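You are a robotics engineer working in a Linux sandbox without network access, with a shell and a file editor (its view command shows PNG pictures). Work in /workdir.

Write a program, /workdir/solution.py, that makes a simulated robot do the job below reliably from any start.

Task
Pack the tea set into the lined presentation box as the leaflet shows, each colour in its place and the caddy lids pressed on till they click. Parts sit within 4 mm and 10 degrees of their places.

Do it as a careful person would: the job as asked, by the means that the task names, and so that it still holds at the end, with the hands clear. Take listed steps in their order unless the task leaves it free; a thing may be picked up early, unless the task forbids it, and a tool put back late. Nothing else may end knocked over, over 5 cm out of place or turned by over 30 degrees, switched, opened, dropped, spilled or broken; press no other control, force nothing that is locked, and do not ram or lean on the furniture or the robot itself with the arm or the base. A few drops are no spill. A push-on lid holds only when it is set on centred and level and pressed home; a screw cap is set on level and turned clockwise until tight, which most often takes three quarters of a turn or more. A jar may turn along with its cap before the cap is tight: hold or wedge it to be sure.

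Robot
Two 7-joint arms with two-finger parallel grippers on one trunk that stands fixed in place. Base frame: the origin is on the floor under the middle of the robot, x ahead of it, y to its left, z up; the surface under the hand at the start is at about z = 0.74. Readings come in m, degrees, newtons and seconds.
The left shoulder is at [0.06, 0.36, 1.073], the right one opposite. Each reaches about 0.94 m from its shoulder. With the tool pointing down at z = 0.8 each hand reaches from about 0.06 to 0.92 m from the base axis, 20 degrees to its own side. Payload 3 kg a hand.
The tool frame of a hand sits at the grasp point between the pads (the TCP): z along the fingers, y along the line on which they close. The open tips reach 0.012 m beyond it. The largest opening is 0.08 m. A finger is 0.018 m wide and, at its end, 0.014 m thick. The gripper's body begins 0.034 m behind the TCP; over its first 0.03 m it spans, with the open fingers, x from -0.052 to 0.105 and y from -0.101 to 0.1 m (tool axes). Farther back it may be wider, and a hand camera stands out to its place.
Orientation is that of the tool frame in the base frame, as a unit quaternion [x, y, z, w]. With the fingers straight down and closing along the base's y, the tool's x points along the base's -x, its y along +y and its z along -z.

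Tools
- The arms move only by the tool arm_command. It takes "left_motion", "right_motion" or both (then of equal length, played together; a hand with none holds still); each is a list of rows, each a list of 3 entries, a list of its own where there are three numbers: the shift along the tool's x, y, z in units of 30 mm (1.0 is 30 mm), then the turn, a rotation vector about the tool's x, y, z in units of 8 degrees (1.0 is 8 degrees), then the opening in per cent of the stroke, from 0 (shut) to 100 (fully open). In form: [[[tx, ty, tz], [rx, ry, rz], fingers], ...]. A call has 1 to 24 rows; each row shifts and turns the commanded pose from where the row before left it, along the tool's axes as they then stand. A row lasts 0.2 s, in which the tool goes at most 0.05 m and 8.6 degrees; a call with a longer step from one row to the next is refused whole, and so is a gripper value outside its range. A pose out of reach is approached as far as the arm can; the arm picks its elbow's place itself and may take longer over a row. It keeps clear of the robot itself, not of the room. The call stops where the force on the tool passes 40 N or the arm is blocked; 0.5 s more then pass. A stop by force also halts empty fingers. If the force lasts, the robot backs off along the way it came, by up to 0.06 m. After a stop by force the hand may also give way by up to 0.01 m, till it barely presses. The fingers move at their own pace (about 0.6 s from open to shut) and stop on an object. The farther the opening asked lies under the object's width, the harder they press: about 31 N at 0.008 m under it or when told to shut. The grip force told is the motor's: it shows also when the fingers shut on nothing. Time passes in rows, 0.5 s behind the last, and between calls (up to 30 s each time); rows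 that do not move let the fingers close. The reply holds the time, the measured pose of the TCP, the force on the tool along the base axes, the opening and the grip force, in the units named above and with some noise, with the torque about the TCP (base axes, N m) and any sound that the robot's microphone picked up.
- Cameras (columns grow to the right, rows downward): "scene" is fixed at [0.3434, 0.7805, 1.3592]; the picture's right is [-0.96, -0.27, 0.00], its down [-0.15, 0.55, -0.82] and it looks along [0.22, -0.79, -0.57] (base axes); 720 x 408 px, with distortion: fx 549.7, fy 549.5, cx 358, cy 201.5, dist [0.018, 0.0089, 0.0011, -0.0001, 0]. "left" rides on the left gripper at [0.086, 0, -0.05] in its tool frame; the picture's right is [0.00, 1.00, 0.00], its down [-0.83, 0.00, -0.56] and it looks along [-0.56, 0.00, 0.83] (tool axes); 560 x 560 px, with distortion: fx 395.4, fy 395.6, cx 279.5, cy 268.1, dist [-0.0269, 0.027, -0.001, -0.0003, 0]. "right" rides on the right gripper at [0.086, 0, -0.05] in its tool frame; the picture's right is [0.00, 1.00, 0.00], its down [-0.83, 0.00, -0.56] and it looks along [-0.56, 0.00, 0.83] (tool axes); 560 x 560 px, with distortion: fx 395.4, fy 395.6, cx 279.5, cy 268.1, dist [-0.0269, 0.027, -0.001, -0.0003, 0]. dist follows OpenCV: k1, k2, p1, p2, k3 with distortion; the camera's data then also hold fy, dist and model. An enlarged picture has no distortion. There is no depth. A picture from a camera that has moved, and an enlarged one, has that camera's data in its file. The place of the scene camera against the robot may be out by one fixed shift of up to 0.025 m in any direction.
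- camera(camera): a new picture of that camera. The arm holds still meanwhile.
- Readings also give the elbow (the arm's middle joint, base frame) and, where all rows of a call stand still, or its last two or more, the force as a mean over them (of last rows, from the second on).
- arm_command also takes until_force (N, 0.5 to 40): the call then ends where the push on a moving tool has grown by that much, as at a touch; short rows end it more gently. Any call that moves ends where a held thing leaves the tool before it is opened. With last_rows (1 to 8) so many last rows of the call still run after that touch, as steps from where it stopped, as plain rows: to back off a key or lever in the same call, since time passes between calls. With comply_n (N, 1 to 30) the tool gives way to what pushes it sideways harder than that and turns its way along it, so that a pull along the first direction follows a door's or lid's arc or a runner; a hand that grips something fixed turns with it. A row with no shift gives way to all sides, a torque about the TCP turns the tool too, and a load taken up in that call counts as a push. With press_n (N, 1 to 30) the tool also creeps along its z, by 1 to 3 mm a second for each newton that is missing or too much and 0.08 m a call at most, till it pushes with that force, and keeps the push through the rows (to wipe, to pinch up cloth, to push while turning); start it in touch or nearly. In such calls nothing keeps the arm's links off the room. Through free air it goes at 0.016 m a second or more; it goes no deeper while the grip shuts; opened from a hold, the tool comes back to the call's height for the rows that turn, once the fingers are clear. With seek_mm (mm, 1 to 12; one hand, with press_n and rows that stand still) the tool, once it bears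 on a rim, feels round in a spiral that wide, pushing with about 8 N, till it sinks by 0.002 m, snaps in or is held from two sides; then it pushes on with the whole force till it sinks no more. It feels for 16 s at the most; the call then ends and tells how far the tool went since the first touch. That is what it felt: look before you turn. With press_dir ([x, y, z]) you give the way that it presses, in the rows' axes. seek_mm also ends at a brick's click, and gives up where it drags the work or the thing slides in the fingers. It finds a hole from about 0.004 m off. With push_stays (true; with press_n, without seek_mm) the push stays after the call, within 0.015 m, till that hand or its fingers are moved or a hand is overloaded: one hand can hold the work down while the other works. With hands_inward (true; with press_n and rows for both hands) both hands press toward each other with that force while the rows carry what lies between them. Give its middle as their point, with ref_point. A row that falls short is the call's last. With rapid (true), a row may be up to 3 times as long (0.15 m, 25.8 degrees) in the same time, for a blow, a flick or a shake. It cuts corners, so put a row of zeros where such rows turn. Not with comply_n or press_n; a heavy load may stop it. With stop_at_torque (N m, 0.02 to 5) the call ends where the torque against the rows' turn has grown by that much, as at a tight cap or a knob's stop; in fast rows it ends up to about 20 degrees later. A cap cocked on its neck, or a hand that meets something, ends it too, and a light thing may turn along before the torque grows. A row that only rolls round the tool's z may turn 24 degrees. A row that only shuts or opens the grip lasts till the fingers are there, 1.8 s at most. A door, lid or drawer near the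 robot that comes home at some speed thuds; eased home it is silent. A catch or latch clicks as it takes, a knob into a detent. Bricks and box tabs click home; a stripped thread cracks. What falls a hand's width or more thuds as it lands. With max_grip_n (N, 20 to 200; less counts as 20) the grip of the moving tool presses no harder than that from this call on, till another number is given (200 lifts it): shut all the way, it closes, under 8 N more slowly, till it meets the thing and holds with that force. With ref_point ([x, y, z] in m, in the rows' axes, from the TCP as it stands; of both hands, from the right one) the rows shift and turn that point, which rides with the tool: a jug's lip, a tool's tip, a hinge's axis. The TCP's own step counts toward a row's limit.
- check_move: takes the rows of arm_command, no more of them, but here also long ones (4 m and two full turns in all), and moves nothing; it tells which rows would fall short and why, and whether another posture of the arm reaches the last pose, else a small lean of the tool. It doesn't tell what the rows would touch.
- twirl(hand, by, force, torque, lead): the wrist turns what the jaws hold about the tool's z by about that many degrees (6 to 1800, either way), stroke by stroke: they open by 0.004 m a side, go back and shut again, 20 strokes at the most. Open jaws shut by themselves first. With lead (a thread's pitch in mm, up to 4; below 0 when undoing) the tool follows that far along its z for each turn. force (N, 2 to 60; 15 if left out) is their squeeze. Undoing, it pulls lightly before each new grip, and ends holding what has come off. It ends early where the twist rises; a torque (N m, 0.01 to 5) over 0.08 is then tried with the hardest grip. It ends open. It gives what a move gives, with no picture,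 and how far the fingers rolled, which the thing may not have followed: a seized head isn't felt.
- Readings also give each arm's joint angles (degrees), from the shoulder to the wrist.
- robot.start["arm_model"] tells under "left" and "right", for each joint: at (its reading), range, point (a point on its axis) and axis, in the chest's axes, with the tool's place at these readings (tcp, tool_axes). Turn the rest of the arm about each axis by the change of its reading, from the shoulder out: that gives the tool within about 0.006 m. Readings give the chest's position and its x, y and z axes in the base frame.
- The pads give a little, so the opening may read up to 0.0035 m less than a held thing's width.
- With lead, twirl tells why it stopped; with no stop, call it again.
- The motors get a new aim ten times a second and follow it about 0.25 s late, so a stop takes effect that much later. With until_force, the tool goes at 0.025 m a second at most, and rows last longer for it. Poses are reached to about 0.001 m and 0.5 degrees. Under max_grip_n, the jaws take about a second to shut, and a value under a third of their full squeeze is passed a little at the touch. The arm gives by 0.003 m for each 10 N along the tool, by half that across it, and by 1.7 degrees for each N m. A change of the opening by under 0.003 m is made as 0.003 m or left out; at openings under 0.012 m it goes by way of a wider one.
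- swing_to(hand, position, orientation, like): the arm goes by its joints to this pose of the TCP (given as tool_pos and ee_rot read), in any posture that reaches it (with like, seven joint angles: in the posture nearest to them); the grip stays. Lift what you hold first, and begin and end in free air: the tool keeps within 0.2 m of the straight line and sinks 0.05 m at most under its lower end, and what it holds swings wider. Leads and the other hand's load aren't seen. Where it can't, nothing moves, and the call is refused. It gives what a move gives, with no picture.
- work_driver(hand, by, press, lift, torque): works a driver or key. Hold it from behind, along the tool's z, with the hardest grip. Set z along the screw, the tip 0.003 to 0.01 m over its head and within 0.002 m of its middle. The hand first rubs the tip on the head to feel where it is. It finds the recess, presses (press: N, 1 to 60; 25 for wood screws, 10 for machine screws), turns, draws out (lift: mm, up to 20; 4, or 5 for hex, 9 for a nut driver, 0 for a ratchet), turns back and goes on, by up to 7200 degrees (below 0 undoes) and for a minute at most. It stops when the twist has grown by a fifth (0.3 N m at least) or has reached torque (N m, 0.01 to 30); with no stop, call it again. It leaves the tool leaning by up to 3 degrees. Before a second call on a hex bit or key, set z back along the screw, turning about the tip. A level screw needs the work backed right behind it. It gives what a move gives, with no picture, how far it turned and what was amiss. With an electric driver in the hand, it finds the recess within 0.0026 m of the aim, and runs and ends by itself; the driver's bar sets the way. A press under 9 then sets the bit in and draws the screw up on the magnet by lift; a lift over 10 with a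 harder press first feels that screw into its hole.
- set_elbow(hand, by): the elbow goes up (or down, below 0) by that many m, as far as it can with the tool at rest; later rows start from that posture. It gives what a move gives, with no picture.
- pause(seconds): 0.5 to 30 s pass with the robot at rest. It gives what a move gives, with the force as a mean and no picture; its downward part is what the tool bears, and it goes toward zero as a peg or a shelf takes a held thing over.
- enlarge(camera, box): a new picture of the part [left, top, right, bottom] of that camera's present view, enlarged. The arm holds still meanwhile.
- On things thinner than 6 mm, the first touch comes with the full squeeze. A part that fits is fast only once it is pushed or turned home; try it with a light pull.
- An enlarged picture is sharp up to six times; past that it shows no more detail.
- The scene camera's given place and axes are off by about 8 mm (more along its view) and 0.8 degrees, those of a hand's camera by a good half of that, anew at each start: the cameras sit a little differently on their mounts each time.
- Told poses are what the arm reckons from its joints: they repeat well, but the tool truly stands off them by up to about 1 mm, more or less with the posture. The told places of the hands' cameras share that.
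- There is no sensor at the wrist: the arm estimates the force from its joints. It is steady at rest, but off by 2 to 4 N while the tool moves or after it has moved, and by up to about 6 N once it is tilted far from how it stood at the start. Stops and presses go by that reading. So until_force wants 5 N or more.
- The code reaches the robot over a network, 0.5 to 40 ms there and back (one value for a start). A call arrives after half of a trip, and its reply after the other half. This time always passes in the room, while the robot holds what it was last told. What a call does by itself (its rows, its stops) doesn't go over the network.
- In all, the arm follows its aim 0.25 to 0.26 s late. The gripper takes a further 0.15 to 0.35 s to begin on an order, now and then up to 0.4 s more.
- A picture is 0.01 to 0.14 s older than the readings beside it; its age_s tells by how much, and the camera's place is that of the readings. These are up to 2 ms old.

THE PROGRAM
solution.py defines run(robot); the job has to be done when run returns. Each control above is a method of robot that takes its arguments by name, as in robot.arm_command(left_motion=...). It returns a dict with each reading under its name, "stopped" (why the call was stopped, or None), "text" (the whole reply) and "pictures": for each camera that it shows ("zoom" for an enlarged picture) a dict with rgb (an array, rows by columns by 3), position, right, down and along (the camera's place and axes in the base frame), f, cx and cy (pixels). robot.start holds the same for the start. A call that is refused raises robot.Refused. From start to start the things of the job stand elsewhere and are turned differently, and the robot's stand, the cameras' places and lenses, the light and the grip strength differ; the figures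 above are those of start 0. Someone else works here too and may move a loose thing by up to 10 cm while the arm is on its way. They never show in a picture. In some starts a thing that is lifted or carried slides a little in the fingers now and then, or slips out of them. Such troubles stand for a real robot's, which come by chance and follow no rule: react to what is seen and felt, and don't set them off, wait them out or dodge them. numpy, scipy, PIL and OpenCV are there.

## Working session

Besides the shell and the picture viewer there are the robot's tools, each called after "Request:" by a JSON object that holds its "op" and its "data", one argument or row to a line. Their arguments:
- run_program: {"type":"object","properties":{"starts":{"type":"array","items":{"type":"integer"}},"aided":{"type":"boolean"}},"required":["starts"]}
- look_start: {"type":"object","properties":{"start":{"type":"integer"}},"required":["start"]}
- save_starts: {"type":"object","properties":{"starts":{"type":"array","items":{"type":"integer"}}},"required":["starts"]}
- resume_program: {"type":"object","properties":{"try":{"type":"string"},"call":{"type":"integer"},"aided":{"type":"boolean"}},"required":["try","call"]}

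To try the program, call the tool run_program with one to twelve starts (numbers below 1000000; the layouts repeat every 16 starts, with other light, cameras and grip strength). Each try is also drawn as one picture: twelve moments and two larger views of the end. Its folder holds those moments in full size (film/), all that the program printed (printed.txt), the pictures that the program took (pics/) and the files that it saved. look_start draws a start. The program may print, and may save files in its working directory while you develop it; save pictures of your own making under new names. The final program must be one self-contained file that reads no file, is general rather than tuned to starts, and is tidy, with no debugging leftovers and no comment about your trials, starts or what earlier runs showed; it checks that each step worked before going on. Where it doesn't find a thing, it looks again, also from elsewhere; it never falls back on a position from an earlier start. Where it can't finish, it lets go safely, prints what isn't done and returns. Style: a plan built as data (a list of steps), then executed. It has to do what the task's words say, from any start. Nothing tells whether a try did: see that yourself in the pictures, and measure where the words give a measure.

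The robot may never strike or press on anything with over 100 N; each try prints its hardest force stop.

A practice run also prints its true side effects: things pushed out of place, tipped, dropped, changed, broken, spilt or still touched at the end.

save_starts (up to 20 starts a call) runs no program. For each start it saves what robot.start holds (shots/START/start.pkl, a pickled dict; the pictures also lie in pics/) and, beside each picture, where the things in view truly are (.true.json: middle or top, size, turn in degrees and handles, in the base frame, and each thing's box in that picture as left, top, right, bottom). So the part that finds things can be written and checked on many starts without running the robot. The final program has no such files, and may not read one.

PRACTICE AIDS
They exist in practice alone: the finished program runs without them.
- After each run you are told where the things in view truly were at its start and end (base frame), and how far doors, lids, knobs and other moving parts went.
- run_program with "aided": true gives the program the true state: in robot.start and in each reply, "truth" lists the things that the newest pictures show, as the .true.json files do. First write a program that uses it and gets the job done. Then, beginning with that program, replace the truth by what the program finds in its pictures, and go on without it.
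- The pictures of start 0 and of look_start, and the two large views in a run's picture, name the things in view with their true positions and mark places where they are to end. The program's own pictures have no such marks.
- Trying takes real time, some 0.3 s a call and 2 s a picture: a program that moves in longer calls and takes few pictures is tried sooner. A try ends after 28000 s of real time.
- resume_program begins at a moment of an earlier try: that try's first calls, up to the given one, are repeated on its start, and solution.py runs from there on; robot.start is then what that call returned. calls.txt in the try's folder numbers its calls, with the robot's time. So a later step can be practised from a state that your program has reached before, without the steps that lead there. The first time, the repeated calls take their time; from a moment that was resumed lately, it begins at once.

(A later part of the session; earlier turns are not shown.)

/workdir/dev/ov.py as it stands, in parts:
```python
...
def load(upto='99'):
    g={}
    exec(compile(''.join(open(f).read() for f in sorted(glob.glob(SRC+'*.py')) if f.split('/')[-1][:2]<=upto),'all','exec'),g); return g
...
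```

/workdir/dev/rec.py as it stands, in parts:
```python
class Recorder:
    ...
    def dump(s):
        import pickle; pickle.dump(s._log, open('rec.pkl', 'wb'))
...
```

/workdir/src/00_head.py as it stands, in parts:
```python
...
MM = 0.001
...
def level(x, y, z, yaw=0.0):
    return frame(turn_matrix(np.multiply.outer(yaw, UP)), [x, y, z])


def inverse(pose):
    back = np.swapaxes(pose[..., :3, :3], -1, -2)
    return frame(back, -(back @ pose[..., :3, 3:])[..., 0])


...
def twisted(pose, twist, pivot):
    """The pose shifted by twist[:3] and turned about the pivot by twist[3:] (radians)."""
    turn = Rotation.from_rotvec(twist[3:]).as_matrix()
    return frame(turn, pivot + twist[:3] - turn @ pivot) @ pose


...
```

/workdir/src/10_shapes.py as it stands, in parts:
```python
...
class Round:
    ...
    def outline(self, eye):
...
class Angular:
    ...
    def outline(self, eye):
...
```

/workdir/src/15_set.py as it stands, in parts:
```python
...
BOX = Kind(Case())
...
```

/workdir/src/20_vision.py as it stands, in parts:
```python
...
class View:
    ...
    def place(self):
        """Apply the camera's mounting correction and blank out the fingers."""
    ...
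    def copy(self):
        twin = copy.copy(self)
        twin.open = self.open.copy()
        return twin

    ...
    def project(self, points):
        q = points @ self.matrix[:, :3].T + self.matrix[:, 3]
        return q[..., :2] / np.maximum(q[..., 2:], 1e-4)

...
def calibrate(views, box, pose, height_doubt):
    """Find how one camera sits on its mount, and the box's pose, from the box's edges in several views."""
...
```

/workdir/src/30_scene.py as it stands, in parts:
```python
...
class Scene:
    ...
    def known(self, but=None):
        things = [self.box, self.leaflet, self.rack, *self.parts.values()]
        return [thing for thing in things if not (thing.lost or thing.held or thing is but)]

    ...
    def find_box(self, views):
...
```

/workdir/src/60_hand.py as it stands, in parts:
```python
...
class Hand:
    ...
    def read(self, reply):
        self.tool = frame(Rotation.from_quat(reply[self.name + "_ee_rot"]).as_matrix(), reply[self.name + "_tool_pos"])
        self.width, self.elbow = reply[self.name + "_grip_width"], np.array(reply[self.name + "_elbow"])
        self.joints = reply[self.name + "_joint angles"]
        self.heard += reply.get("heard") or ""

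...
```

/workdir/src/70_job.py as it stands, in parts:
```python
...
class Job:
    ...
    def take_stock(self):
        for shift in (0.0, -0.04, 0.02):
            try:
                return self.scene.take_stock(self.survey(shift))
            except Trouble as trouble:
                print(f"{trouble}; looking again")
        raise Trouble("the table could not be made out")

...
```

```bash
cd /workdir; ls runs/037_start142/pics | head -30; cat runs/037_start142/pics/001_*.json; cat src/20_vision.py
```

```text
000_left.json
000_left.png
000_right.json
000_right.png
000_scene.json
000_scene.png
003_left.json
003_left.png
006_left.json
006_left.png
008_left.json
008_left.png
010_left.json
010_left.png
013_left.json
013_left.png
015_left.json
015_left.png
018_left.json
018_left.png
020_left.json
020_left.png
023_left.json
023_left.png
027_right.json
027_right.png
029_right.json
029_right.png
031_right.json
031_right.png
# ---------------------------------------------------------------------------
# Pictures
# ---------------------------------------------------------------------------

OPPONENT = np.array([[1 / 3, 1 / 3, 1 / 3], [1, -1, 0], [0.5, 0.5, -1]]).T


class View:
    """One picture of a hand camera, free of distortion, with the hand's state at that time."""

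    def __init__(self, picture, eye, tool, width):
        self.eye, self.tool, self.width = eye, tool, width
        self.lens = np.array([[picture["f"], 0, picture["cx"] - 0.5],
                              [0, picture.get("fy", picture["f"]), picture["cy"] - 0.5], [0, 0, 1]])
        self.size = picture["rgb"].shape[1::-1]
        grid = cv2.initUndistortRectifyMap(self.lens, np.array(picture.get("dist", [0.0] * 5), float),
                                           None, self.lens, self.size, cv2.CV_32FC1)
        smooth = cv2.GaussianBlur(picture["rgb"].astype(np.float32), (0, 0), 0.7)
        self.image = cv2.remap(smooth, *grid, cv2.INTER_CUBIC, borderMode=cv2.BORDER_REPLICATE).clip(0, 255)
        axes = np.array([picture["right"], picture["down"], picture["along"]], float).T
        self.told = frame(Rotation.from_matrix(axes).as_matrix(), picture["position"])
        self.place()

    def place(self):
        """Apply the camera's mounting correction and blank out the fingers."""
        self.pose = self.told @ self.eye.mount
        self.origin = self.pose[:3, 3]
        self.matrix = self.lens @ inverse(self.pose)[:3]
        self.open = np.zeros(self.size[::-1], np.uint8)
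        self.open[4:-4, 4:-4] = 1
        for box in finger_boxes(self.width):
            self.blank(apply(self.tool, corners(box, self.eye.slack)))

    def copy(self):
        twin = copy.copy(self)
        twin.open = self.open.copy()
        return twin

    def blank(self, points):
        """Ignore the part of the picture that these points' hull covers."""
        points = points[(points - self.origin) @ self.pose[:3, 2] > 0.01]
        if len(points):
            cv2.fillConvexPoly(self.open, cv2.convexHull(self.project(points).round().astype(np.int32)), 0)

    def strike(self, shape, pose, floor):
        """Ignore the edges of a shape at this pose."""
        for edges in outlines(shape, pose, [self], 0, floor):
            along = edges.across[:, None, ::-1] * [[-3, 3], [3, -3]]
            cv2.polylines(self.open, (edges.pixels[:, None] + along).round().astype(np.int32), False, 0, 2)

    def covers(self, pose, span):
        """Whether anything within the span of a pose may be in the picture."""
        depth = (pose[:3, 3] - self.origin) @ self.pose[:3, 2]
        return depth > 0.02 and np.abs(self.project(pose[:3, 3]) / self.size - 0.5).max() < 0.5 + span / depth

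    def project(self, points):
        q = points @ self.matrix[:, :3].T + self.matrix[:, 3]
        return q[..., :2] / np.maximum(q[..., 2:], 1e-4)

    def shows(self, pixels):
        u, v = (np.clip(pixels[..., k], 0, self.size[k] - 1).round().astype(int) for k in (0, 1))
        return self.open[v, u] > 0

    def sample(self, pixels):
        grid = pixels.astype(np.float32).reshape(len(pixels), -1, 2)
        values = cv2.remap(self.image, grid, None, cv2.INTER_LINEAR, borderMode=cv2.BORDER_REPLICATE)
        return values.reshape(*pixels.shape[:-1], 3)

    def flatten(self, chart, height):
        """The picture laid onto a level plane, and where on it the picture is of use."""
        plane = np.array([[0, chart.cell, chart.low[0]], [chart.cell, 0, chart.low[1]], [0, 0, height], [0, 0, 1]])
        warp, size = self.matrix @ plane, chart.shape[::-1]
        flat = cv2.warpPerspective(self.image, warp, size, flags=cv2.INTER_LINEAR | cv2.WARP_INVERSE_MAP)
        seen = cv2.warpPerspective(self.open, warp, size, flags=cv2.INTER_NEAREST | cv2.WARP_INVERSE_MAP)
        rows, columns = np.ogrid[:size[1], :size[0]]
        ahead = warp[2, 0] * columns + warp[2, 1] * rows + warp[2, 2] > 0.03
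        return flat, (cv2.erode(seen, np.ones((3, 3))) > 0) & ahead


class Eye:
    """What is known of one hand camera: how it sits on its mount, and how it renders the table."""

    def __init__(self):
        self.mount = np.eye(4)
        self.slack = 8 * MM
        self.wood = None


class Chart:
    """A grid over a part of the table; rows run along x, columns along y."""

    def __init__(self, low, high, cell):
        self.low, self.cell = np.array(low, float), cell
        self.shape = tuple(int(n) + 1 for n in (np.array(high) - self.low) / cell)

    def places(self, rows, columns):
        return self.low + self.cell * np.stack([rows, columns], -1)


class Edges:
    """How strongly a picture changes across a predicted outline, on either side of it."""
    STEP = 0.5

    def __init__(self, view, points, tangents, reach):
        pixels = view.project(points)
        along = unit(view.project(points + 1e-4 * tangents) - pixels)
        across = along[:, ::-1] * [1, -1]
        keep = view.shows(pixels) & view.shows(pixels + 3 * across) & view.shows(pixels - 3 * across)
        self.view, self.points, self.pixels, self.across = view, points[keep], pixels[keep], across[keep]
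        self.middle = int(reach / self.STEP)
        self.offsets = np.arange(-self.middle, self.middle + 1) * self.STEP
        self.strength = np.zeros((0, len(self.offsets)))
        if keep.any():
            steps = np.arange(-self.middle - 1, self.middle + 2) * self.STEP
            line = self.pixels[:, None] + steps[:, None] * self.across[:, None]
            colours = sum(view.sample(line + k * along[keep, None]) for k in (-1.2, 0, 1.2)) / 3
            self.strength = np.linalg.norm(colours[:, 2:] - colours[:, :-2], axis=2)
            self.strength /= colours.mean((1, 2))[:, None] + 60

    def slopes(self, twists, pivot):
        """Pixels across the outline for a unit of each twist about the pivot."""
        shifts = twists[:, None, :3] + np.cross(twists[:, None, 3:], self.points - pivot)
        return ((self.view.project(self.points + 1e-5 * shifts) - self.pixels) * self.across).sum(2).T / 1e-5

    def support(self, offsets, blur):
        """Total evidence of an edge for each column of offsets, which may be out by the blur."""
        index = (offsets / self.STEP + self.middle).round().clip(0, 2 * self.middle).astype(int)
        evidence = self.strength / (self.strength + 0.03 + 0.5 * self.strength.max(1, keepdims=True, initial=0))
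        return np.take_along_axis(gaussian_filter1d(evidence, blur / self.STEP), index, 1).sum(0)

    def nearest(self, spread):
        """Offset of the likeliest edge at each point, and the trust in it."""
        g = self.strength
        peak = np.zeros_like(g)
        peak[:, 1:-1] = g[:, 1:-1] * (g[:, 1:-1] >= g[:, :-2]) * (g[:, 1:-1] > g[:, 2:])
        best = (peak * np.exp(-0.5 * (self.offsets / spread) ** 2)).argmax(1).clip(1, g.shape[1] - 2)
        rows = np.arange(len(g))
        before, at, after = g[rows, best - 1], g[rows, best], g[rows, best + 1]
        fine = np.clip(0.5 * (before - after) / np.minimum(before - 2 * at + after, -1e-9), -1, 1)
        found = peak[rows, best] ** 2
        return self.offsets[best] + self.STEP * fine, found / (found + 0.022 ** 2)


def outlines(shape, pose, views, reach, floor):
    """The edge evidence round a shape's outline in each view that shows some of it."""
    found = []
    for view in views:
        if not view.covers(pose, shape.span):
            continue
        points, tangents = shape.outline(apply(inverse(pose), view.origin))
        points, tangents = apply(pose, points), tangents @ pose[:3, :3].T
        above = points[:, 2] > floor
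        pixels = reach * view.lens[0, 0] / np.linalg.norm(view.origin - pose[:3, 3])
        edges = Edges(view, points[above], tangents[above], 4 + min(pixels, 60))
        if len(edges.points) >= 8:
            edges.share = len(edges.points) / above.sum()
            found.append(edges)
    return found


Match = namedtuple("Match", "pose score seen count", defaults=(0.0, 0.0, 0))


def fit(shape, pose, views, freedom, pivot=None, floor=0.0):
    """Move a shape till its outline lies on the pictures' edges.

    freedom holds the twists by which the pose may be off, each as large as it is likely to get.
    The match tells which share of the outline found an edge, and how many whole outlines, and points, were in view.
    """
    freedom = np.array(freedom, float)
    pivot = pose[:3, 3] if pivot is None else pivot
    reach = np.linalg.norm(freedom[:, :3], axis=1).max() + shape.span * np.linalg.norm(freedom[:, 3:], axis=1).max()
    amounts, span, blur = np.zeros(len(freedom)), 1.0, np.inf
    while blur > 0.6:
        groups = outlines(shape, twisted(pose, amounts @ freedom, pivot), views, 1.2 * span * reach, floor)
        if not groups:
            return Match(pose)
        slopes = [edges.slopes(freedom, pivot) for edges in groups]
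        effect = span * np.sqrt((np.vstack(slopes) ** 2).mean(0))
        counts = np.ceil(np.clip(effect / 0.6, 1, (3000 ** (1 / len(freedom)) - 1) / 2)).astype(int)
        steps = np.stack(np.meshgrid(*[np.linspace(-span, span, 2 * n + 1) for n in counts])).reshape(len(freedom), -1)
        blur = np.linalg.norm(effect / counts) / 3.5
        support = sum(edges.support(slope @ steps, blur) for edges, slope in zip(groups, slopes))
        probes = amounts[:, None] + steps
        amounts, span = probes[:, (support * (1 - 0.04 * (probes ** 2).sum(0))).argmax()], span / 2
    for spread in (2.0, 1.5, 1.0, None):
        moved = twisted(pose, amounts @ freedom, pivot)
        groups = outlines(shape, moved, views, 0, floor)
        if not groups:
            return Match(pose)
        offsets, trust = np.hstack([edges.nearest(spread or 1.0) for edges in groups])
        if spread is None:
            hits = trust * np.exp(-(offsets / 1.5) ** 4)
            return Match(moved, hits.mean(), sum(edges.share for edges in groups), len(hits))
        slope = np.vstack([edges.slopes(freedom, pivot) for edges in groups])
        amounts = amounts + robust_step(slope, offsets, trust, 0.5 * spread, amounts)


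def robust_step(slope, offsets, trust, scale, amounts):
    """Least squares that discounts outliers and holds the amounts near zero where the edges say little."""
    step = np.zeros(slope.shape[1])
    for _ in range(5):
        weight = trust / (1 + ((offsets - slope @ step) / scale) ** 2)
        step = np.linalg.solve(slope.T @ (slope * weight[:, None]) + 2 * np.eye(len(step)),
                               slope.T @ (weight * offsets) - 2 * amounts)
    return step


def on_table(shift, turn=0.0):
    """The freedom of a thing that stands on a level surface."""
    twists = [[shift, 0, 0, 0, 0, 0], [0, shift, 0, 0, 0, 0]]
    return twists + [[0, 0, 0, 0, 0, np.radians(turn)]] if turn else twists


def edge_directions(image):
    """Direction (as a doubled angle) and clearness of the edge at each pixel."""
    image = np.log(image + 40)
    gx, gy = cv2.Sobel(image, -1, 0, 1, scale=1 / 8), cv2.Sobel(image, -1, 1, 0, scale=1 / 8)
    xx, yy, xy = (cv2.transform(product, np.ones((1, 3))) for product in (gx * gx, gy * gy, gx * gy))
    return (xx - yy + 2j * xy) / (xx + yy + 0.05 ** 2)


def edge_field(views, chart, height):
    """The edges on which the views agree at this height."""
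    total, weights = np.zeros(chart.shape, np.complex64), np.full(chart.shape, 0.25, np.float32)
    for view in views:
        flat, seen = view.flatten(chart, height)
        total += seen * edge_directions(flat)
        weights += seen
    return total / weights


def propose(shape, field, chart, foot, count, yaws):
    """The poses at which the shape's level edges agree best with an edge field."""
    points, tangents = shape.plan
    half = int(np.hypot(points[:, 0], points[:, 1]).max() / chart.cell) + 3
    best, turns = np.full(chart.shape, -1, np.float32), np.zeros(chart.shape)
    parts = np.ascontiguousarray(field.real), np.ascontiguousarray(field.imag)
    for yaw in yaws:
        turn = level(0, 0, 0, yaw)
        rows, columns = (apply(turn, points)[:, :2] / chart.cell).round().astype(int).T + half
        direction = -unit(apply(turn, tangents)[:, :2]).dot([1, 1j]) ** 2
        response = 0
        for part, weights in zip(parts, (direction.real, direction.imag)):
            kernel = np.zeros((2 * half + 1,) * 2, np.float32)
            np.add.at(kernel, (rows, columns), weights / len(weights))
            response = response + cv2.filter2D(part, -1, kernel, borderType=cv2.BORDER_CONSTANT)
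        turns[response > best] = yaw
        best = np.maximum(best, response)
    rows, columns = np.nonzero((best == cv2.dilate(best, np.ones((11, 11)))) & (best > 0.1))
    order = np.argsort(-best[rows, columns])[:count]
    return [level(*chart.places(rows[k], columns[k]), foot, turns[rows[k], columns[k]]) for k in order]


def calibrate(views, box, pose, height_doubt):
    """Find how one camera sits on its mount, and the box's pose, from the box's edges in several views."""
    eye = views[0].eye
    sizes = np.diag([8 * MM] * 3 + [0.02] * 3)
    moves = np.diag([0.02, 0.02, height_doubt, 0, 0, 0.1])[[0, 1, 2, 5]]
    amounts = np.r_[np.r_[eye.mount[:3, 3], Rotation.from_matrix(eye.mount[:3, :3]).as_rotvec()] / np.diag(sizes),
                    np.zeros(4)]
    for spread in (8, 6, 4, 3, 2, 1.5, 1, 1):
        moved, slopes, found = twisted(pose, amounts[6:] @ moves, pose[:3, 3]), [], []
        for edges in outlines(box, moved, views, 3 * spread * MM, 0.0):
            axes = edges.view.pose[:3, :3]
            twists = np.hstack([sizes[:, :3] @ axes.T, sizes[:, 3:] @ axes.T])
            slopes.append(np.hstack([-edges.slopes(twists, edges.view.origin), edges.slopes(moves, moved[:3, 3])]))
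            found.append(edges.nearest(spread))
        if not found:
            return Match(pose)
        offsets, trust = np.hstack(found)
        amounts += robust_step(np.vstack(slopes), offsets, trust, 0.4 * spread, amounts)
        eye.mount, eye.slack = twisted(np.eye(4), amounts[:6] @ sizes, np.zeros(3)), 1.5 * MM
        for view in views:
            view.place()
    return fit(box, twisted(pose, amounts[6:] @ moves, pose[:3, 3]), views, on_table(MM, 0.3))


def colours(view, points):
    """The colours of those points that the view shows."""
    pixels = view.project(points)
    return view.sample(pixels[:, None])[:, 0][view.shows(pixels)]


def tint(views, points):
    """Median colour at these points against the table's: (brightness, redness, yellowness) as log ratios."""
    seen = np.vstack([(colours(view, points) + 8) / (view.eye.wood + 8) for view in views])
    return np.median(np.log(seen) @ OPPONENT, axis=0) if len(seen) else np.full(3, np.nan)

cat: 'runs/037_start142/pics/001_*.json': No such file or directory
```

```bash
cd /workdir; sed -n 52,135p src/30_scene.py; ls dev
```

```text
    if not sort.marks or not views:
        return pose
    turns = np.arange(0, 360, 3 if isinstance(sort.shape, Round) else 180)
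    poses, answer = pose @ level(0, 0, 0, turns), np.zeros(len(turns))
    shares = np.array([1 / np.linalg.norm(view.origin - pose[:3, 3]) for view in views])
    for (points, weights), (view, share) in itertools.product(sort.marks, zip(views, shares / shares.sum())):
        pixels = view.project(points @ poses[:, :3, :3].transpose(0, 2, 1) + pose[:3, 3])
        values, shown = (view.sample(pixels) / view.eye.wood @ weights).mean(1), view.shows(pixels).all(1)
        if shown.any():
            answer += share * shown * (values - np.median(values[shown]))
    if len(turns) > 2:
        answer = gaussian_filter1d(answer, 1.5, mode="wrap") - gaussian_filter1d(answer, 10, mode="wrap")
    return poses[answer.argmax()] if answer.max() > answer[0] + lead else pose


class Scene:
    def __init__(self):
        self.table = TABLE_HEIGHT
        self.parts = {name: Thing(name, *look) for name, look in PARTS.items()}
        self.box, self.leaflet, self.rack = Thing("box", BOX), Thing("leaflet", LEAFLET), Thing("rack", RACK)
        self.clutter = np.zeros((0, 3))     # the rough outline of whatever else stands about
        self.taken = np.zeros((0, 2))       # places that are not bare table

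    def __getitem__(self, name):
        return self.box if name == "box" else self.parts[name]

    def known(self, but=None):
        things = [self.box, self.leaflet, self.rack, *self.parts.values()]
        return [thing for thing in things if not (thing.lost or thing.held or thing is but)]

    def obstacles(self, but=None):
        return np.vstack([thing.skin() for thing in self.known(but)])

    def over_box(self, points, margin=0.0):
        return (np.abs(apply(inverse(self.box.pose), points)[..., :2]) < BOX.shape.half + margin).all(-1)

    def seat(self, step):
        """Where a step's part belongs. A loose cover makes up for half of what its vessel stands off its own seat."""
        base, offset = self[step.base], np.array(step.seat[:3]) * MM
        place = apply(base.pose if base is self.box else self.seat(STEP_OF[step.base]), offset)
        if base.base:
            place += (1 if step.click else 0.5) * (apply(base.pose, offset) - place)
        return level(*place, yaw_of(self.box.pose) + step.seat[3])

    def move(self, thing, pose):
        """Note a thing's new pose; what sits in it goes along."""
        for rider in self.parts.values():
            if rider.base is thing:
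                self.move(rider, pose @ inverse(thing.pose) @ rider.pose)
        thing.pose, thing.lost = pose, False

    # -- measuring a thing whose place is roughly known

    def vessel(self, thing, pose):
        """The part on which a thing at this pose sits, if there is one."""
        return next((other for other in self.known(but=thing) if other.colour and overlap(other, pose[:3, 3])
                     and other.place[2] < pose[2, 3] - other.shape.height / 2), None)

    def floor(self, thing, pose):
        """The height below which the outline of a thing at this pose is hidden by what it sits in."""
        if vessel := self.vessel(thing, pose):
            return vessel.place[2] + vessel.shape.height - 2 * MM
        if thing is not self.box and self.over_box(pose[:3, 3]):
            return self.table + Case.LINING + MM
        racked = thing.kind is COASTER and lean_of(pose) < TILTED and pose[2, 3] > self.table + RACK_FLOOR / 2
        return self.table + RACK.shape.height if racked else 0.0

    def clear_view(self, view, thing, pose):
        """The view without what stands in front of a thing at this pose."""
        view, vessel = view.copy(), self.vessel(thing, pose)
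        distance = np.linalg.norm((pose[:3, 3] - view.origin)[:2])
        for other in self.known(but=thing):
            if other is self.box:
                hides = not self.over_box(pose[:3, 3]) and self.over_box(np.linspace(pose[:3, 3], view.origin)).any()
            elif other in (self.leaflet, self.rack, vessel):
                hides = False
            else:
                hides = (thing is self.box or overlap(other, pose[:3, 3])
                         or np.linalg.norm((other.place - view.origin)[:2]) < distance)
            if hides:
                skin = other.skin()
                view.blank(skin[skin[:, 2] >= self.floor(other, other.pose) - 2 * MM])
        return view

T6.pkl
a.png
b.png
box0.npy
box0.py
box1.npy
box1.py
build.sh
c.png
c1.py
c2.py
cal1.py
cal6.pkl
cand0.pkl
cand8.pkl
data.py
debug.py
drop.py
e1.py
e2.py
e3.py
ed.py
el.py
end.py
f2.py
fl.py
fm.py
found
found0
fv.py
gl.py
grab.py
h1.py
h2.py
h3.py
h4.py
h5.py
lab.py
lg.sh
lib0.py
lib1.py
lint.py
m0.png
m1.png
m10.png
m11.png
m12.png
m13.png
m14.png
m15.png
m2.png
m3.png
m4.png
m5.png
m6.png
m7.png
m8.png
m9.png
miss.py
mkdrop.sh
mkmiss.sh
mkx2.py
mkx5.py
model_run.py
mont.py
mosaic.py
o1.txt
o2.txt
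opt.py
ov.py
p1.py
p2.py
p3.py
prof.py
pt.py
q.py
q2.py
q3.py
r1.py
rec.py
replay.py
s1.py
s2.py
s3.py
s4.py
s5.py
s6.py
s7.py
s8.py
s9.py
scene0.pkl
scene1.pkl
scene10.pkl
scene11.pkl
scene12.pkl
scene13.pkl
scene14.pkl
scene15.pkl
scene2.pkl
scene3.pkl
scene4.pkl
scene5.pkl
scene6.pkl
scene7.pkl
scene8.pkl
scene9.pkl
scoop.pkl
sites
sites.py
sl.py
sum.sh
sv_017_start23.pkl
sv_017_start24.pkl
sv_017_start25.pkl
sv_017_start26.pkl
sv_017_start27.pkl
sv_017_start30.pkl
sv_017_start31.pkl
sv_017_start35.pkl
sv_018_start47.pkl
sv_019_start48.pkl
sv_019_start49.pkl
sv_019_start50.pkl
sv_019_start52.pkl
sv_019_start63.pkl
sv_023_start68.pkl
sv_023_start69.pkl
sv_023_start70.pkl
sv_023_start71.pkl
sv_023_start72.pkl
sv_023_start73.pkl
sv_023_start74.pkl
sv_023_start75.pkl
sv_023_start76.pkl
sv_023_start77.pkl
sv_023_start78.pkl
sv_023_start83.pkl
t1.py
t10.py
t2.py
t3.py
t4.py
t5.py
t6.py
t7.py
t8.py
t9.py
v0.py
x1.py
x3.py
x4.py
y1.py
y2.py
y3.py
y4.py
y5.py
y6.py
y7.py
zv.py
```

```bash
cd /workdir; cat runs/037_start142/pics/003_left.json; echo; cat runs/037_start142/pics/000_left.json; echo; cat dev/debug.py | head -70; du -sh runs; df -h /workdir | tail -1
```

```text
{"position": [0.4499, 0.4793, 1.1391], "right": [0.001, 1.0, -0.0023], "down": [0.9507, -0.0002, 0.3101], "along": [0.3101, -0.0024, -0.9507], "f": 395.4, "cx": 279.5, "cy": 268.1, "fy": 395.6, "dist": [-0.0269, 0.027, -0.001, -0.0003, 0], "model": "radial", "age_s": 0.072}
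{"position": [0.4872, 0.1318, 1.1302], "right": [-0.0018, 1.0, -0.0002], "down": [0.8265, 0.0015, 0.563], "along": [0.563, 0.0009, -0.8265], "f": 395.4, "cx": 279.5, "cy": 268.1, "fy": 395.6, "dist": [-0.0269, 0.027, -0.001, -0.0003, 0], "model": "radial", "age_s": 0.096}


# ======== dev only ========
import pickle, time, traceback, functools
_log = open('log.txt', 'w', buffering=1); _state = {'t': 0, 'n': 0, 'pic': 0}; _snaps = []
def L(*a): print('%4d %6.1f' % (_state['n'], _state['t']), *a, file=_log)
def _r(v, k=1): return np.round(np.asarray(v, float), k).tolist()
def _d(a, b):
    d = inverse(a) @ b
    return 'd%s r%s' % (_r(d[:3, 3] * 1e3), _r(np.degrees(Rotation.from_matrix(d[:3, :3]).as_rotvec())))
class Recorder:
    def __init__(s, robot):
        s._r = robot; s.start = robot.start; s.Refused = robot.Refused; s._log = [('start', {}, s._slim(robot.start))]
    def _slim(s, r):
        r = dict(r)
        if r.get('pictures'): r['pictures'] = {c: {k: v for k, v in p.items() if k != 'rgb'} for c, p in r['pictures'].items()}
        return r
    def __getattr__(s, name):
        def f(**kw):
            _state['n'] += 1
            try: r = getattr(s._r, name)(**kw)
            except s.Refused as e:
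                s._log.append((name, kw, {'refused': str(e)})); L('REFUSED', e); raise
            s._log.append((name, kw, s._slim(r))); _state['t'] = r.get('t', _state['t']); _state['last'] = r
            if r.get('pictures'): _state['pic'] += 1
            extra = [l for l in r['text'].split('\n') if not l.startswith(('left_', 'right_', 'chest', 't:', 'taken', 'stops so far')) and 'allow a turn' not in l and 'as much as was asked' not in l]
            if extra: L('   TEXT', ' | '.join(extra)[:400])
            return r
        return f
def _wrap(owner, name, after):
    f = getattr(owner, name) if owner else globals()[name]
    def g(*a, **k):
        t = time.process_time(); r = f(*a, **k); after(r, time.process_time() - t, *a, **k); return r
    setattr(owner, name, g) if owner else globals().__setitem__(name, g)
def _pick(tag):
    def after(p, dt, s, *a):
        if p: L(tag, p.step.part, p.hand.name, 'direct' if p.direct else 'RELAY', 'price %.1f' % p.price, _r(p.tool[:3, 3], 3), _r(p.hand.arm.stance(p.tool)[3:], 0), 'open %.1f' % (p.opening * 1e3), 'rough' * p.grasps.rough, '%.1fs' % dt)
    return after
_wrap(Planner, 'choose', _pick('== CHOOSE')); _wrap(Planner, 'early', _pick('== EARLY')); _wrap(Job, 'approach', _pick('  final'))
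_wrap(Planner, 'seat', lambda p, dt, *a: L('  seat', p and 'price %.1f open %.1f drop %.1f' % (p.price, p.opening * 1e3, p.drop * 1e3)))
def _played(r, dt, h, poses, **k):
    R = _state['last']
    L('    %s %s n%d' % (h.name[0], 'feel' if k else 'move', len(poses)), 'STOP' * r, 'z %.1f' % ((h.tool[2, 3] - .74) * 1e3), 'err', _r((h.tool[:3, 3] - poses[-1][:3, 3]) * 1e3), '%.1fdeg' % np.degrees(Rotation.from_matrix((inverse(h.tool) @ poses[-1])[:3, :3]).magnitude()),
      'w %.1f' % (h.width * 1e3), 'F', R[h.name + '_ft_force'], 'q', _r(R[h.name + '_joint angles'], 0) if len(poses) > 8 and not k else '')
_wrap(Hand, 'play', _played)
def _looked(v, dt, h): v.index = _state['pic']; v.call = _state['n']; v.hand = h.name
_wrap(Hand, 'look', _looked)
_fit = fit
def fit(shape, pose, views, freedom, pivot=None, floor=0.0):
    m = _fit(shape, pose, views, freedom, pivot, floor)
    if _state.get('verbose'):
        name = next((k for k, v in globals().items() if isinstance(v, Kind) and v.shape is shape), '?')
        if _state.get('quiet') is None or (_state.__setitem__('quiet', _state['quiet'] + 1) or _state['quiet'] == 1): L('      fit', name, 'pic', [v.call for v in views][:3], 'score %.2f seen %.2f' % (m.score, m.seen), _d(pose, m.pose) if pivot is None else 'held ' + _d(frame(views[0].tool[:3, :3], pivot), m.pose @ inverse(pose) @ frame(views[0].tool[:3, :3], pivot)))
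        _snaps.append(dict(name=name, pose=pose, out=m.pose, score=m.score, seen=m.seen, freedom=np.array(freedom, float), pivot=pivot, floor=floor, views=[(v.index, v.call, v.hand, v.tool, v.width, v.eye.mount, v.eye.wood, np.packbits(v.open) if len(views) == 1 else None) for v in views]))
    return m
def _verbose(owner, name):
    f = getattr(owner, name)
    def g(*a, **k):
        was = _state.get('verbose'); _state['verbose'] = True
        try: return f(*a, **k)
        finally: _state['verbose'] = was
    setattr(owner, name, g)
for _n in ('remeasure', 'measure_box', 'measure_held', 'sits_right'): _verbose(Scene, _n)
_verbose(Job, 'sight_base')
_mh = Scene.measure_held
def _mh1(s, thing, view, hold):
    _state['quiet'] = 0; r = _mh(s, thing, view, hold); n = _state.pop('quiet')
    if n > 1: L('      fit held of', n, None if r is None else _d(hold, r))
    return r
Scene.measure_held = _mh1
8.4G	runs
/dev/vda        252G   12G   70G  15% /
```

```bash
cd /workdir; cat > dev/cv_.py <<'E'
"""Views from any run's pics (tool pose from the camera's data)."""
import glob, json, cv2, numpy as np, sys, os
def prog():
    G = {'__name__': 'sol'}
    exec(compile(''.join(open(f).read() for f in sorted(glob.glob('/workdir/src/*.py'))), 'src', 'exec'), G); return G
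CAM = np.eye(4); a = np.radians(34.2)
CAM[:3, :3] = np.array([[0, 1, 0], [-np.cos(a), 0, -np.sin(a)], [-np.sin(a), 0, np.cos(a)]]).T; CAM[:3, 3] = [.086, 0, -.05]
def files(run):
    return sorted((f for f in glob.glob('/workdir/runs/%s/pics/*.png' % run) if not f.split('/')[-1].startswith('000')), key=lambda f: int(f.split('/')[-1].split('_')[0]))
def view(G, f, eyes, width=0.08):
    p = json.load(open(f[:-4] + '.json')); p['rgb'] = cv2.imread(f)[..., ::-1].copy()
    T = np.eye(4); T[:3, :3] = G['Rotation'].from_matrix(np.array([p['right'], p['down'], p['along']]).T).as_matrix(); T[:3, 3] = p['position']
    h = 'left' if 'left' in f else 'right'
    v = G['View'](p, eyes[h], T @ np.linalg.inv(CAM), width); v.file = f; v.hand = h; return v
def survey(G, run):
    eyes = {h: G['Eye']() for h in ('left', 'right')}
    return [view(G, f, eyes) for f in files(run)[:18]], eyes
def draw(G, v, things, s=2):
    im = cv2.resize(v.image.astype(np.uint8)[..., ::-1], None, fx=s, fy=s, interpolation=cv2.INTER_CUBIC).copy()
    for shape, pose in things:
        pts, _ = shape.outline(G['apply'](G['inverse'](pose), v.origin))
        for u in (v.project(G['apply'](pose, pts)) + .5) * s - .5:
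            if np.abs(u).max() < 1e4: cv2.circle(im, tuple(int(round(x)) for x in u), 1, (255, 0, 255), -1)
    return im
E
cat > dev/k1.py <<'E'
from cv_ import *
G = prog(); np.set_printoptions(precision=4, suppress=True, linewidth=150)
cal = G['calibrate']
def cal2(views, box, pose, hd):
    m = cal(views, box, pose, hd); e = views[0].eye
    print(' cal', views[0].hand, 'from', pose[:3, 3], '%.1f' % G['yaw_of'](pose), '->', m.pose[:3, 3], '%.2f' % G['yaw_of'](m.pose), 'score %.2f seen %.1f' % (m.score, m.seen), 'mount', np.round(e.mount[:3, 3] * 1e3, 1), np.round(np.degrees(G['Rotation'].from_matrix(e.mount[:3, :3]).as_rotvec()), 2))
    return m
G['calibrate'] = cal2
for run in sys.argv[1:]:
    vs, eyes = survey(G, run); s = G['Scene'](); s.take_stock(vs); print(run, 'table', s.table)
    for t in s.known(): print('  ', t.name, t.place, '%.0f' % G['yaw_of'](t.pose))
E
cd dev; export OMP_NUM_THREADS=1 OPENBLAS_NUM_THREADS=1; python3 k1.py 037_start142 036_start126
```

```text
 cal left from [ 0.626 -0.03   0.74 ] -87.8 -> [ 0.6331 -0.039   0.7265] -87.97 score 0.74 seen 3.2 mount [-0.7 -0.9  3.8] [-0.27  0.07 -0.41]
 cal right from [ 0.6236 -0.0438  0.74  ] -87.8 -> [ 0.6284 -0.0424  0.74  ] -88.24 score 0.98 seen 4.0 mount [0.6 3.7 4.2] [ 0.04 -0.2   0.33]
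 cal left from [ 0.6331 -0.039   0.7332] -88.0 -> [ 0.6298 -0.0433  0.7332] -88.25 score 0.96 seen 3.1 mount [-5.4  4.2 -3.9] [-0.06  0.03 -0.15]
 cal right from [ 0.6284 -0.0424  0.7332] -88.2 -> [ 0.6294 -0.0422  0.7332] -88.26 score 0.94 seen 4.0 mount [0.2 3.  9.8] [ 0.18 -0.2   0.29]
037_start142 table 0.7332266546155239
   box [ 0.6294 -0.0422  0.7332] -88
   leaflet [ 0.8433 -0.0496  0.7332] -0
   rack [ 0.7345 -0.3418  0.7332] 88
   pitcher [0.7989 0.0082 0.7332] 179
   teapot [0.767  0.2323 0.7332] -28
   strainer [ 0.7915 -0.1069  0.7332] 0
   pot lid [0.6446 0.2526 0.7332] -14
   red caddy [ 0.5748 -0.3334  0.7332] 0
   green caddy [ 0.4966 -0.3215  0.7332] 0
   red lid [ 0.589  -0.4125  0.7332] 0
   green lid [ 0.3968 -0.0387  0.7332] 0
   white cup [0.9012 0.2249 0.7332] 0
   yellow cup [0.455  0.0788 0.7332] 0
   pink cup [0.3816 0.2564 0.7332] 0
   green cup [0.5718 0.1781 0.7332] 0
   blue cup [0.6556 0.1778 0.7332] 0
   black cup [0.3734 0.127  0.7332] 0
   scoop [ 0.7864 -0.2135  0.7332] -80
   coaster 1 [ 0.7341 -0.3543  0.7382] 88
   coaster 2 [ 0.7348 -0.3292  0.7382] 88
   coaster 3 [ 0.7332 -0.3792  0.7382] 88
   coaster 4 [ 0.7361 -0.3044  0.7382] 88
 cal left from [ 0.6295 -0.0419  0.74  ] -88.4 -> [ 0.6291 -0.0416  0.7403] -88.21 score 0.98 seen 2.9 mount [ 2.8 -1.  -8.4] [-0.04  0.19 -0.26]
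 cal right from [ 0.631  -0.0459  0.74  ] -88.0 -> [ 0.629  -0.0425  0.7401] -88.26 score 0.98 seen 4.0 mount [ 0.9  1.7 -6.8] [ 0.18  0.12 -0.22]
 cal left from [ 0.6291 -0.0416  0.74  ] -88.2 -> [ 0.6291 -0.0416  0.74  ] -88.21 score 0.98 seen 2.9 mount [ 2.9 -1.  -8.2] [-0.03  0.19 -0.25]
 cal right from [ 0.629  -0.0425  0.74  ] -88.3 -> [ 0.6291 -0.0425  0.74  ] -88.26 score 0.98 seen 4.0 mount [ 0.9  1.7 -6.7] [ 0.18  0.13 -0.22]
036_start126 table 0.74
   box [ 0.6291 -0.0425  0.74  ] -88
   leaflet [ 0.8424 -0.0497  0.74  ] 0
   rack [ 0.7341 -0.3419  0.74  ] 88
   pitcher [0.7979 0.0093 0.74  ] 179
   teapot [0.7666 0.2333 0.74  ] -28
   strainer [ 0.7908 -0.1069  0.74  ] 0
   pot lid [0.6446 0.2541 0.74  ] -19
   red caddy [ 0.5747 -0.3337  0.74  ] 0
   green caddy [ 0.4967 -0.3219  0.74  ] 0
   red lid [ 0.5887 -0.4129  0.74  ] 0
   green lid [ 0.3977 -0.0383  0.74  ] 0
   white cup [0.9   0.226 0.74 ] 0
   yellow cup [0.4557 0.0794 0.74  ] 0
   pink cup [0.3824 0.2578 0.74  ] 0
   green cup [0.5721 0.1789 0.74  ] 0
   blue cup [0.6552 0.1787 0.74  ] 0
   black cup [0.3742 0.128  0.74  ] 0
   scoop [ 0.7858 -0.2136  0.74  ] -81
   coaster 1 [ 0.7329 -0.3794  0.745 ] 88
   coaster 2 [ 0.7335 -0.3545  0.745 ] 88
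   coaster 3 [ 0.7345 -0.3295  0.745 ] 88
   coaster 4 [ 0.7355 -0.3044  0.745 ] 88
```

```bash
cd /workdir/dev; cat > k2.py <<'E'
from cv_ import *
import time, pickle
G = prog(); np.set_printoptions(precision=1, suppress=True, linewidth=150)
runs = sorted(r for r in os.listdir('/workdir/runs') if r[:3] in ('023', '024', '028', '029', '030', '032', '035', '036', '037'))
part = int(sys.argv[1]); out = {}
for run in runs[part::2]:
    fs = files(run)[:18]
    if len(fs) < 18 or not all('left' in f for f in fs[:9]) or not all('right' in f for f in fs[9:]): continue
    vs, eyes = survey(G, run); s = G['Scene'](); line = run
    for g in (vs[:9], vs[9:]):
        t = time.time(); b = s.find_box(g); t1 = time.time(); m = G['calibrate'](g, G['BOX'].shape, b.pose, 0.01); t2 = time.time(); e = g[0].eye
        line += ' | %.2f -> %.2f z %.1f %s %s %.1f+%.1fs' % (b.score, m.score, (m.pose[2, 3] - .74) * 1e3, e.mount[:3, 3] * 1e3, np.degrees(G['Rotation'].from_matrix(e.mount[:3, :3]).as_rotvec()), t1 - t, t2 - t1)
        out[run, g[0].hand] = (m.score, m.pose, e.mount)
    print(line, flush=True)
pickle.dump(out, open('k2_%d.pkl' % part, 'wb'))
E
export OMP_NUM_THREADS=1 OPENBLAS_NUM_THREADS=1; (python3 k2.py 0 > o1.txt &  python3 k2.py 1 > o2.txt; wait); sort o1.txt o2.txt | cut -c1-160 | awk 'NR%4==0' ; python3 - <<'E'
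import pickle, numpy as np
from scipy.spatial.transform import Rotation
d={**pickle.load(open('k2_0.pkl','rb')),**pickle.load(open('k2_1.pkl','rb'))}
print(len(d)); s=np.array([v[0] for v in d.values()]); print(np.sort(s)[:12].round(2))
z=np.array([v[1][2,3] for v in d.values()]); print(np.sort((z-.74)*1e3).round(1)[[0,1,2,3,-3,-2,-1]])
m=np.array([v[2][:3,3] for v in d.values()])*1e3; print(m.std(0), np.abs(m).max(0))
r=np.degrees(Rotation.from_matrix([v[2][:3,:3] for v in d.values()]).as_rotvec()); print(r.std(0), np.abs(r).max(0))
E
```

```text
023_start71 | 0.81 -> 0.98 z -1.8 [-0.2  1.3  0.5] [0.1 0.2 0.2] 0.9+0.2s | 0.41 -> 0.98 z 0.1 [-0.3  0.5  8.4] [ 0.1  0.1 -0.7] 1.0+0.3s
023_start75 | 0.70 -> 0.98 z -0.3 [ 1.4 -1.9 -1.2] [ 0.1 -0.4  0.2] 1.0+0.3s | 0.66 -> 0.99 z 1.5 [-1.1 -2.6  1.9] [-0.1  0.3 -0.2] 1.3+0.4s
023_start83 | 0.53 -> 0.76 z -5.3 [-1.3  1.3  6. ] [ 1.  -0.1 -0.6] 1.1+0.2s | 0.64 -> 0.99 z 0.5 [-2.8 -3.   5. ] [-0.4  0.4  0.1] 1.0+0.4s
029_start7 | 0.70 -> 0.97 z -0.8 [-4.3 -2.  -2.1] [0.1 0.4 0.1] 1.3+0.3s | 0.57 -> 0.98 z -0.2 [3.1 1.9 2.4] [ 0.  -0.3  0.5] 1.1+0.3s
030_start3 | 0.52 -> 0.97 z -0.5 [ 1.  -0.5 -6.7] [-0.1 -0.3 -0.1] 1.0+0.2s | 0.55 -> 0.98 z 0.6 [ 3.4 -0.5  2.4] [ 0.5 -0.1 -0. ] 1.1+0.3s
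032_start102 | 0.65 -> 0.99 z 0.5 [ 2.   1.8 -4.5] [-0.  -0.1 -0.2] 1.1+0.3s | 0.50 -> 0.98 z -0.0 [-0.5  3.7 10.3] [ 0.1 -0.4 -0.1] 1.4+0.4s
032_start107 | 0.62 -> 0.98 z 0.5 [ 3.1  2.6 -0.7] [-0.3 -0.1 -0.1] 1.1+0.2s | 0.44 -> 0.97 z 0.1 [-0.2 -0.7  7.9] [0.1 0.2 0. ] 1.1+0.3s
032_start96 | 0.50 -> 0.98 z -0.8 [2.1 0.  8.7] [ 0.2 -0.5  0.2] 1.0+0.3s | 0.60 -> 0.98 z 1.0 [ 1.7 -0.4  5.4] [-0.2  0.4 -0. ] 1.1+0.3s
035_start113 | 0.49 -> 0.98 z 0.8 [5.3 3.  4.4] [-0.1  0.4  0.4] 1.3+0.3s | 0.48 -> 0.75 z -3.0 [ 3.1 -3.3  8.1] [ 0.1 -0.1  1.1] 0.9+0.3s
035_start117 | 0.61 -> 0.99 z -0.3 [ 4.2  1.4 -2.5] [0.1 0.  0. ] 1.2+0.3s | 0.64 -> 0.97 z 1.4 [ 1.2  1.  -4.2] [-0.1  0.2 -0.4] 1.0+0.3s
035_start121 | 0.53 -> 0.98 z -0.2 [ 4.  -0.8 -1.7] [ 0.7  0.1 -0.2] 1.5+0.3s | 0.69 -> 0.99 z -1.1 [ 1.6  1.1 -3.5] [ 0.1 -0.2  0.1] 0.9+0.2s
036_start125 | 0.62 -> 0.98 z -0.2 [-1.6 -0.4 -0.2] [-0.4 -0.4  0.1] 1.2+0.3s | 0.57 -> 0.99 z 0.0 [-1.9 -5.1  0.8] [ 0.2 -0.1  0.2] 0.9+0.3s
036_start129 | 0.63 -> 0.99 z -0.1 [1.2 3.  2. ] [-0.2 -0.1 -0. ] 1.5+0.4s | 0.45 -> 0.98 z 0.5 [ 4.3 -2.1  6.3] [ 0.3  0.3 -0.4] 1.3+0.3s
036_start133 | 0.65 -> 0.97 z -1.4 [ 0.4  2.5 -1.4] [0.4 0.2 0.2] 1.5+0.5s | 0.49 -> 0.99 z -0.3 [-1.3 -4.4  2.6] [ 0.5  0.2 -0.1] 1.3+0.3s
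037_start137 | 0.54 -> 0.97 z -0.7 [-0.4 -2.3  4.8] [-0.3 -0.4 -0.3] 1.2+0.3s | 0.59 -> 0.78 z 0.6 [ 4.3 -0.3 -2.6] [ 0.2 -0.2  0.6] 0.9+0.2s
037_start141 | 0.54 -> 0.99 z -0.9 [ 0.1 -2.3 -5.1] [ 0.3 -0.3  0. ] 1.2+0.4s | 0.55 -> 0.97 z 1.5 [3.9 0.6 1.7] [-0.1  0.2  0.4] 1.1+0.3s
037_start145 | 0.69 -> 0.99 z -0.0 [-0.7 -1.2 -0. ] [ 0.2  0.1 -0.2] 1.1+0.3s | 0.67 -> 0.99 z 2.1 [-2.8  2.6 -5.1] [ 0.1  0.4 -0. ] 1.2+0.3s
140
[0.74 0.75 0.76 0.78 0.96 0.96 0.97 0.97 0.97 0.97 0.97 0.97]
[-13.5  -5.3  -3.   -2.4   1.7   2.1   2.1]
[2.72314416 2.59716448 5.19760942] [ 9.21784328  7.47433754 15.7438317 ]
[0.26379292 0.26556538 0.30518847] [1.02962628 0.74834342 1.09015099]
```

```bash
cd /workdir/dev; cat > k3.py <<'E'
from cv_ import *
import time, pickle
G = prog(); globals().update({k: G[k] for k in ('twisted', 'inverse', 'level', 'calibrate', 'BOX', 'MM', 'fit', 'on_table')}); np.set_printoptions(precision=1, suppress=True, linewidth=150)
d = {**pickle.load(open('k2_0.pkl', 'rb')), **pickle.load(open('k2_1.pkl', 'rb'))}
keys = sorted(k for k in d if d[k][0] > .9)[int(sys.argv[1])::6]; rng = np.random.default_rng(int(sys.argv[1])); s = G['Scene']()
guesses = [(0, 0, 0), (0, 0, 9), (0, 0, -9), (6, 0, 0), (-6, 0, 0), (0, 6, 0), (0, -6, 0)]
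for run, hand in keys:
    vs, eyes = survey(G, run); g = [v for v in vs if v.hand == hand]; e = g[0].eye; true = [v.told @ d[run, hand][2] for v in g]
    for rep in range(2):
        err = rng.normal(size=6) * [2.6e-3, 2.6e-3, 5e-3, .0047, .0047, .005] * 2
        for v, t in zip(g, true): v.told = t @ inverse(twisted(np.eye(4), err, np.zeros(3)))
        res = []
        for guess in guesses:
            e.mount, e.slack = level(*np.array(guess) * MM), 8 * MM
            for v in g: v.place()
            try: m = calibrate(g, BOX.shape, s.find_box(g).pose, 0.01)
            except G['Trouble']: res.append('none'); continue
            r = '%.2f' % m.score
            for k in range(2):
                if m.score < .9: m = calibrate(g, BOX.shape, G['raised'](m.pose, .74 - m.pose[2, 3]), 0.01); r += '>%.2f' % m.score
            res.append(r + '(%.1f)' % ((m.pose[2, 3] - .74) * 1e3))
            if m.score > .9: break
        print(run, hand, err[:3] * 1e3, np.degrees(err[3:]), *res, flush=True)
E
export OMP_NUM_THREADS=1 OPENBLAS_NUM_THREADS=1; (python3 k3.py 0 > o1.txt &  python3 k3.py 1 > o2.txt; wait); cat o1.txt o2.txt | wc -l; cat o1.txt o2.txt | grep ">\|none" | cut -c1-220
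```

```text
92
023_start71 left [-12.1  -1.1 -12.5] [-0.4 -0.3 -0.2] 0.67>0.35>0.43(-11.2) 0.48>0.46>0.36(33.0) 0.69>0.35>0.72(-32.6) 0.54>0.55>0.33(7.2) 0.72>0.39>0.45(-3.5) 0.74>0.65>0.59(-14.8) 0.67>0.34>0.31(25.9)
023_start77 left [-3.4 -0.7  7.8] [ 0.8 -0.7  0.9] 0.79>0.99(-0.3)
023_start77 left [7.  4.1 2.6] [-0.2  0.8  1.1] 0.58>0.99(-0.3)
029_start0 right [9.4 6.8 3.6] [-0.7 -0.   0.4] 0.56>0.59>0.67(-9.8) 0.59>0.26>0.27(0.7) 0.58>0.51>0.29(6.2) 0.63>0.31>0.30(-23.2) 0.56>0.56>0.56(5.4) 0.80>0.98(0.5)
029_start0 right [-6.7  2.1  4.3] [ 0.4 -0.6 -0.4] 0.71>0.55>0.54(12.0) 0.71>0.55>0.54(15.7) 0.71>0.55>0.53(13.0) 0.74>0.71>0.55(17.3) 0.98(0.6)
029_start7 right [8.2 6.9 6.3] [-1.2  0.   0.4] 0.55>0.59>0.98(-0.2)
030_start8 right [-6.6  3.3  5.8] [ 0.7 -0.4  1. ] 0.76>0.99(0.7)
032_start107 right [-11.7   2.   -5.8] [ 0.1 -0.   0.1] 0.62>0.72>0.97(-0.0)
032_start107 right [ 3.6 -3.9 14.2] [0.4 0.5 0.7] 0.75>0.97(0.2)
032_start111 right [-7.4  1.3 -5.7] [-0.6 -0.6  0.2] 0.67>0.65>0.73(8.0) 0.55>0.98(1.1)
032_start99 right [-12.3   6.4   3.4] [0.2 0.2 0.2] 0.76>0.99(0.4)
036_start124 left [-2.5  7.2  3.5] [-0.3 -1.  -0.7] 0.81>0.98(-1.8)
036_start127 left [-2.5  3.  -6.6] [-0.3 -0.9  0.4] 0.75>0.98(-1.0)
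036_start130 left [ 0.7 12.  -7.9] [ 0.3 -0.1  0.3] 0.75>0.98(-0.6)
036_start133 left [-0.  -2.9 -8.7] [ 1.7 -0.  -1.2] 0.56>0.97(-1.4)
037_start136 left [ -6.5  -6.1 -17.7] [-0.5 -1.7 -0.7] 0.66>0.47>0.45(-31.2) 0.39>0.42>0.37(-20.0) 0.60>0.56>0.46(28.8) 0.43>0.46>0.37(8.6) 0.54>0.99(0.5)
037_start139 right [ 6.7 -1.8  8.5] [-0.3  0.9  0.1] 0.63>0.98(-1.0)
037_start139 right [-2.  13.3 -3.2] [-0.7  0.1 -0. ] 0.41>0.28>0.27(8.0) 0.38>0.35>0.36(-18.0) 0.49>0.48>0.44(-9.2) 0.36>0.37>0.36(-14.0) 0.45>0.46>0.50(-4.4) 0.57>0.50>0.50(-9.4) 0.39>0.38>0.45(5.0)
037_start143 left [ 5.5 -4.8  8. ] [ 0.5 -0.4  0.1] 0.77>0.98(1.1)
037_start143 left [-4.3 12.2 -7. ] [-0.2 -0.6 -0.2] 0.50>0.35>0.45(-34.3) 0.48>0.38>0.39(-21.5) 0.65>0.79>0.98(1.0)
037_start146 left [14.3  5.4 -7.8] [-0.7 -0.5 -0. ] 0.46>0.49>0.98(-0.6)
023_start68 right [1.8 4.3 3.3] [-0.7  0.5  0.3] 0.76>0.99(1.7)
023_start74 right [-14.1  -9.8  -1.7] [-0.2  0.1  0.1] 0.65>0.51>0.46(22.5) 0.61>0.65>0.51(22.5) 0.65>0.51>0.47(22.8) 0.61>0.62>0.62(14.2) 0.81>0.98(0.8)
023_start74 right [11.  -5.8 -3.8] [1.1 0.3 0.4] 0.53>0.47>0.47(15.2) 0.51>0.46>0.39(25.6) 0.47>0.47>0.55(-5.2) 0.56>0.85>0.98(0.8)
023_start77 right [-2.7 -8.6  1.7] [ 0.1 -0.7 -0.4] 0.72>0.98(0.6)
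032_start100 left [ 4.6  1.3 -0.9] [-0.1  0.6 -1.3] 0.81>0.98(-0.4)
032_start96 left [  7.9  -7.9 -24.7] [ 0.3  1.4 -0.6] 0.43>0.59>0.62(-0.6) 0.36>0.39>0.42(28.3) 0.59>0.60>0.60(0.1) 0.62>0.66>0.65(-0.3) 0.49>0.56>0.59(4.9) 0.48>0.59>0.61(7.1) 0.47>0.58>0.64(22.6)
032_start96 left [-6.5  3.1 -8.4] [-0.3 -0.2  0.3] 0.62>0.98(-0.9)
035_start112 left [  0.   -5.8 -10.9] [ 0.8 -0.  -0. ] 0.71>0.97(-0.1)
035_start121 right [-8.7  4.3 -5.7] [-0.6  0.3  0.8] 0.81>0.75>0.41(-1.0) 0.75>0.40>0.55(-34.1) 0.81>0.76>0.41(-2.9) 0.60>0.73>0.32(9.2) 0.73>0.32>0.39(-18.0) 0.99(-1.1)
036_start124 right [ 2.6  0.8 -9.3] [ 1.5  0.5 -0.7] 0.78>0.99(-0.3)
036_start127 right [ 2.9 -5.5 18.3] [ 1.1 -0.6  0.2] 0.57>0.46>0.48(10.9) 0.59>0.66>0.98(0.8)
036_start130 right [ -3.5  -0.1 -12.7] [ 1.  -0.5 -0.2] 0.67>0.43>0.38(-6.5) 0.99(-0.4)
037_start146 right [ -3.3   1.7 -24.6] [ 1.7 -0.4 -0.4] 0.37>0.41>0.39(15.1) 0.38>0.40>0.39(-0.2) 0.56>0.98(1.0)
```

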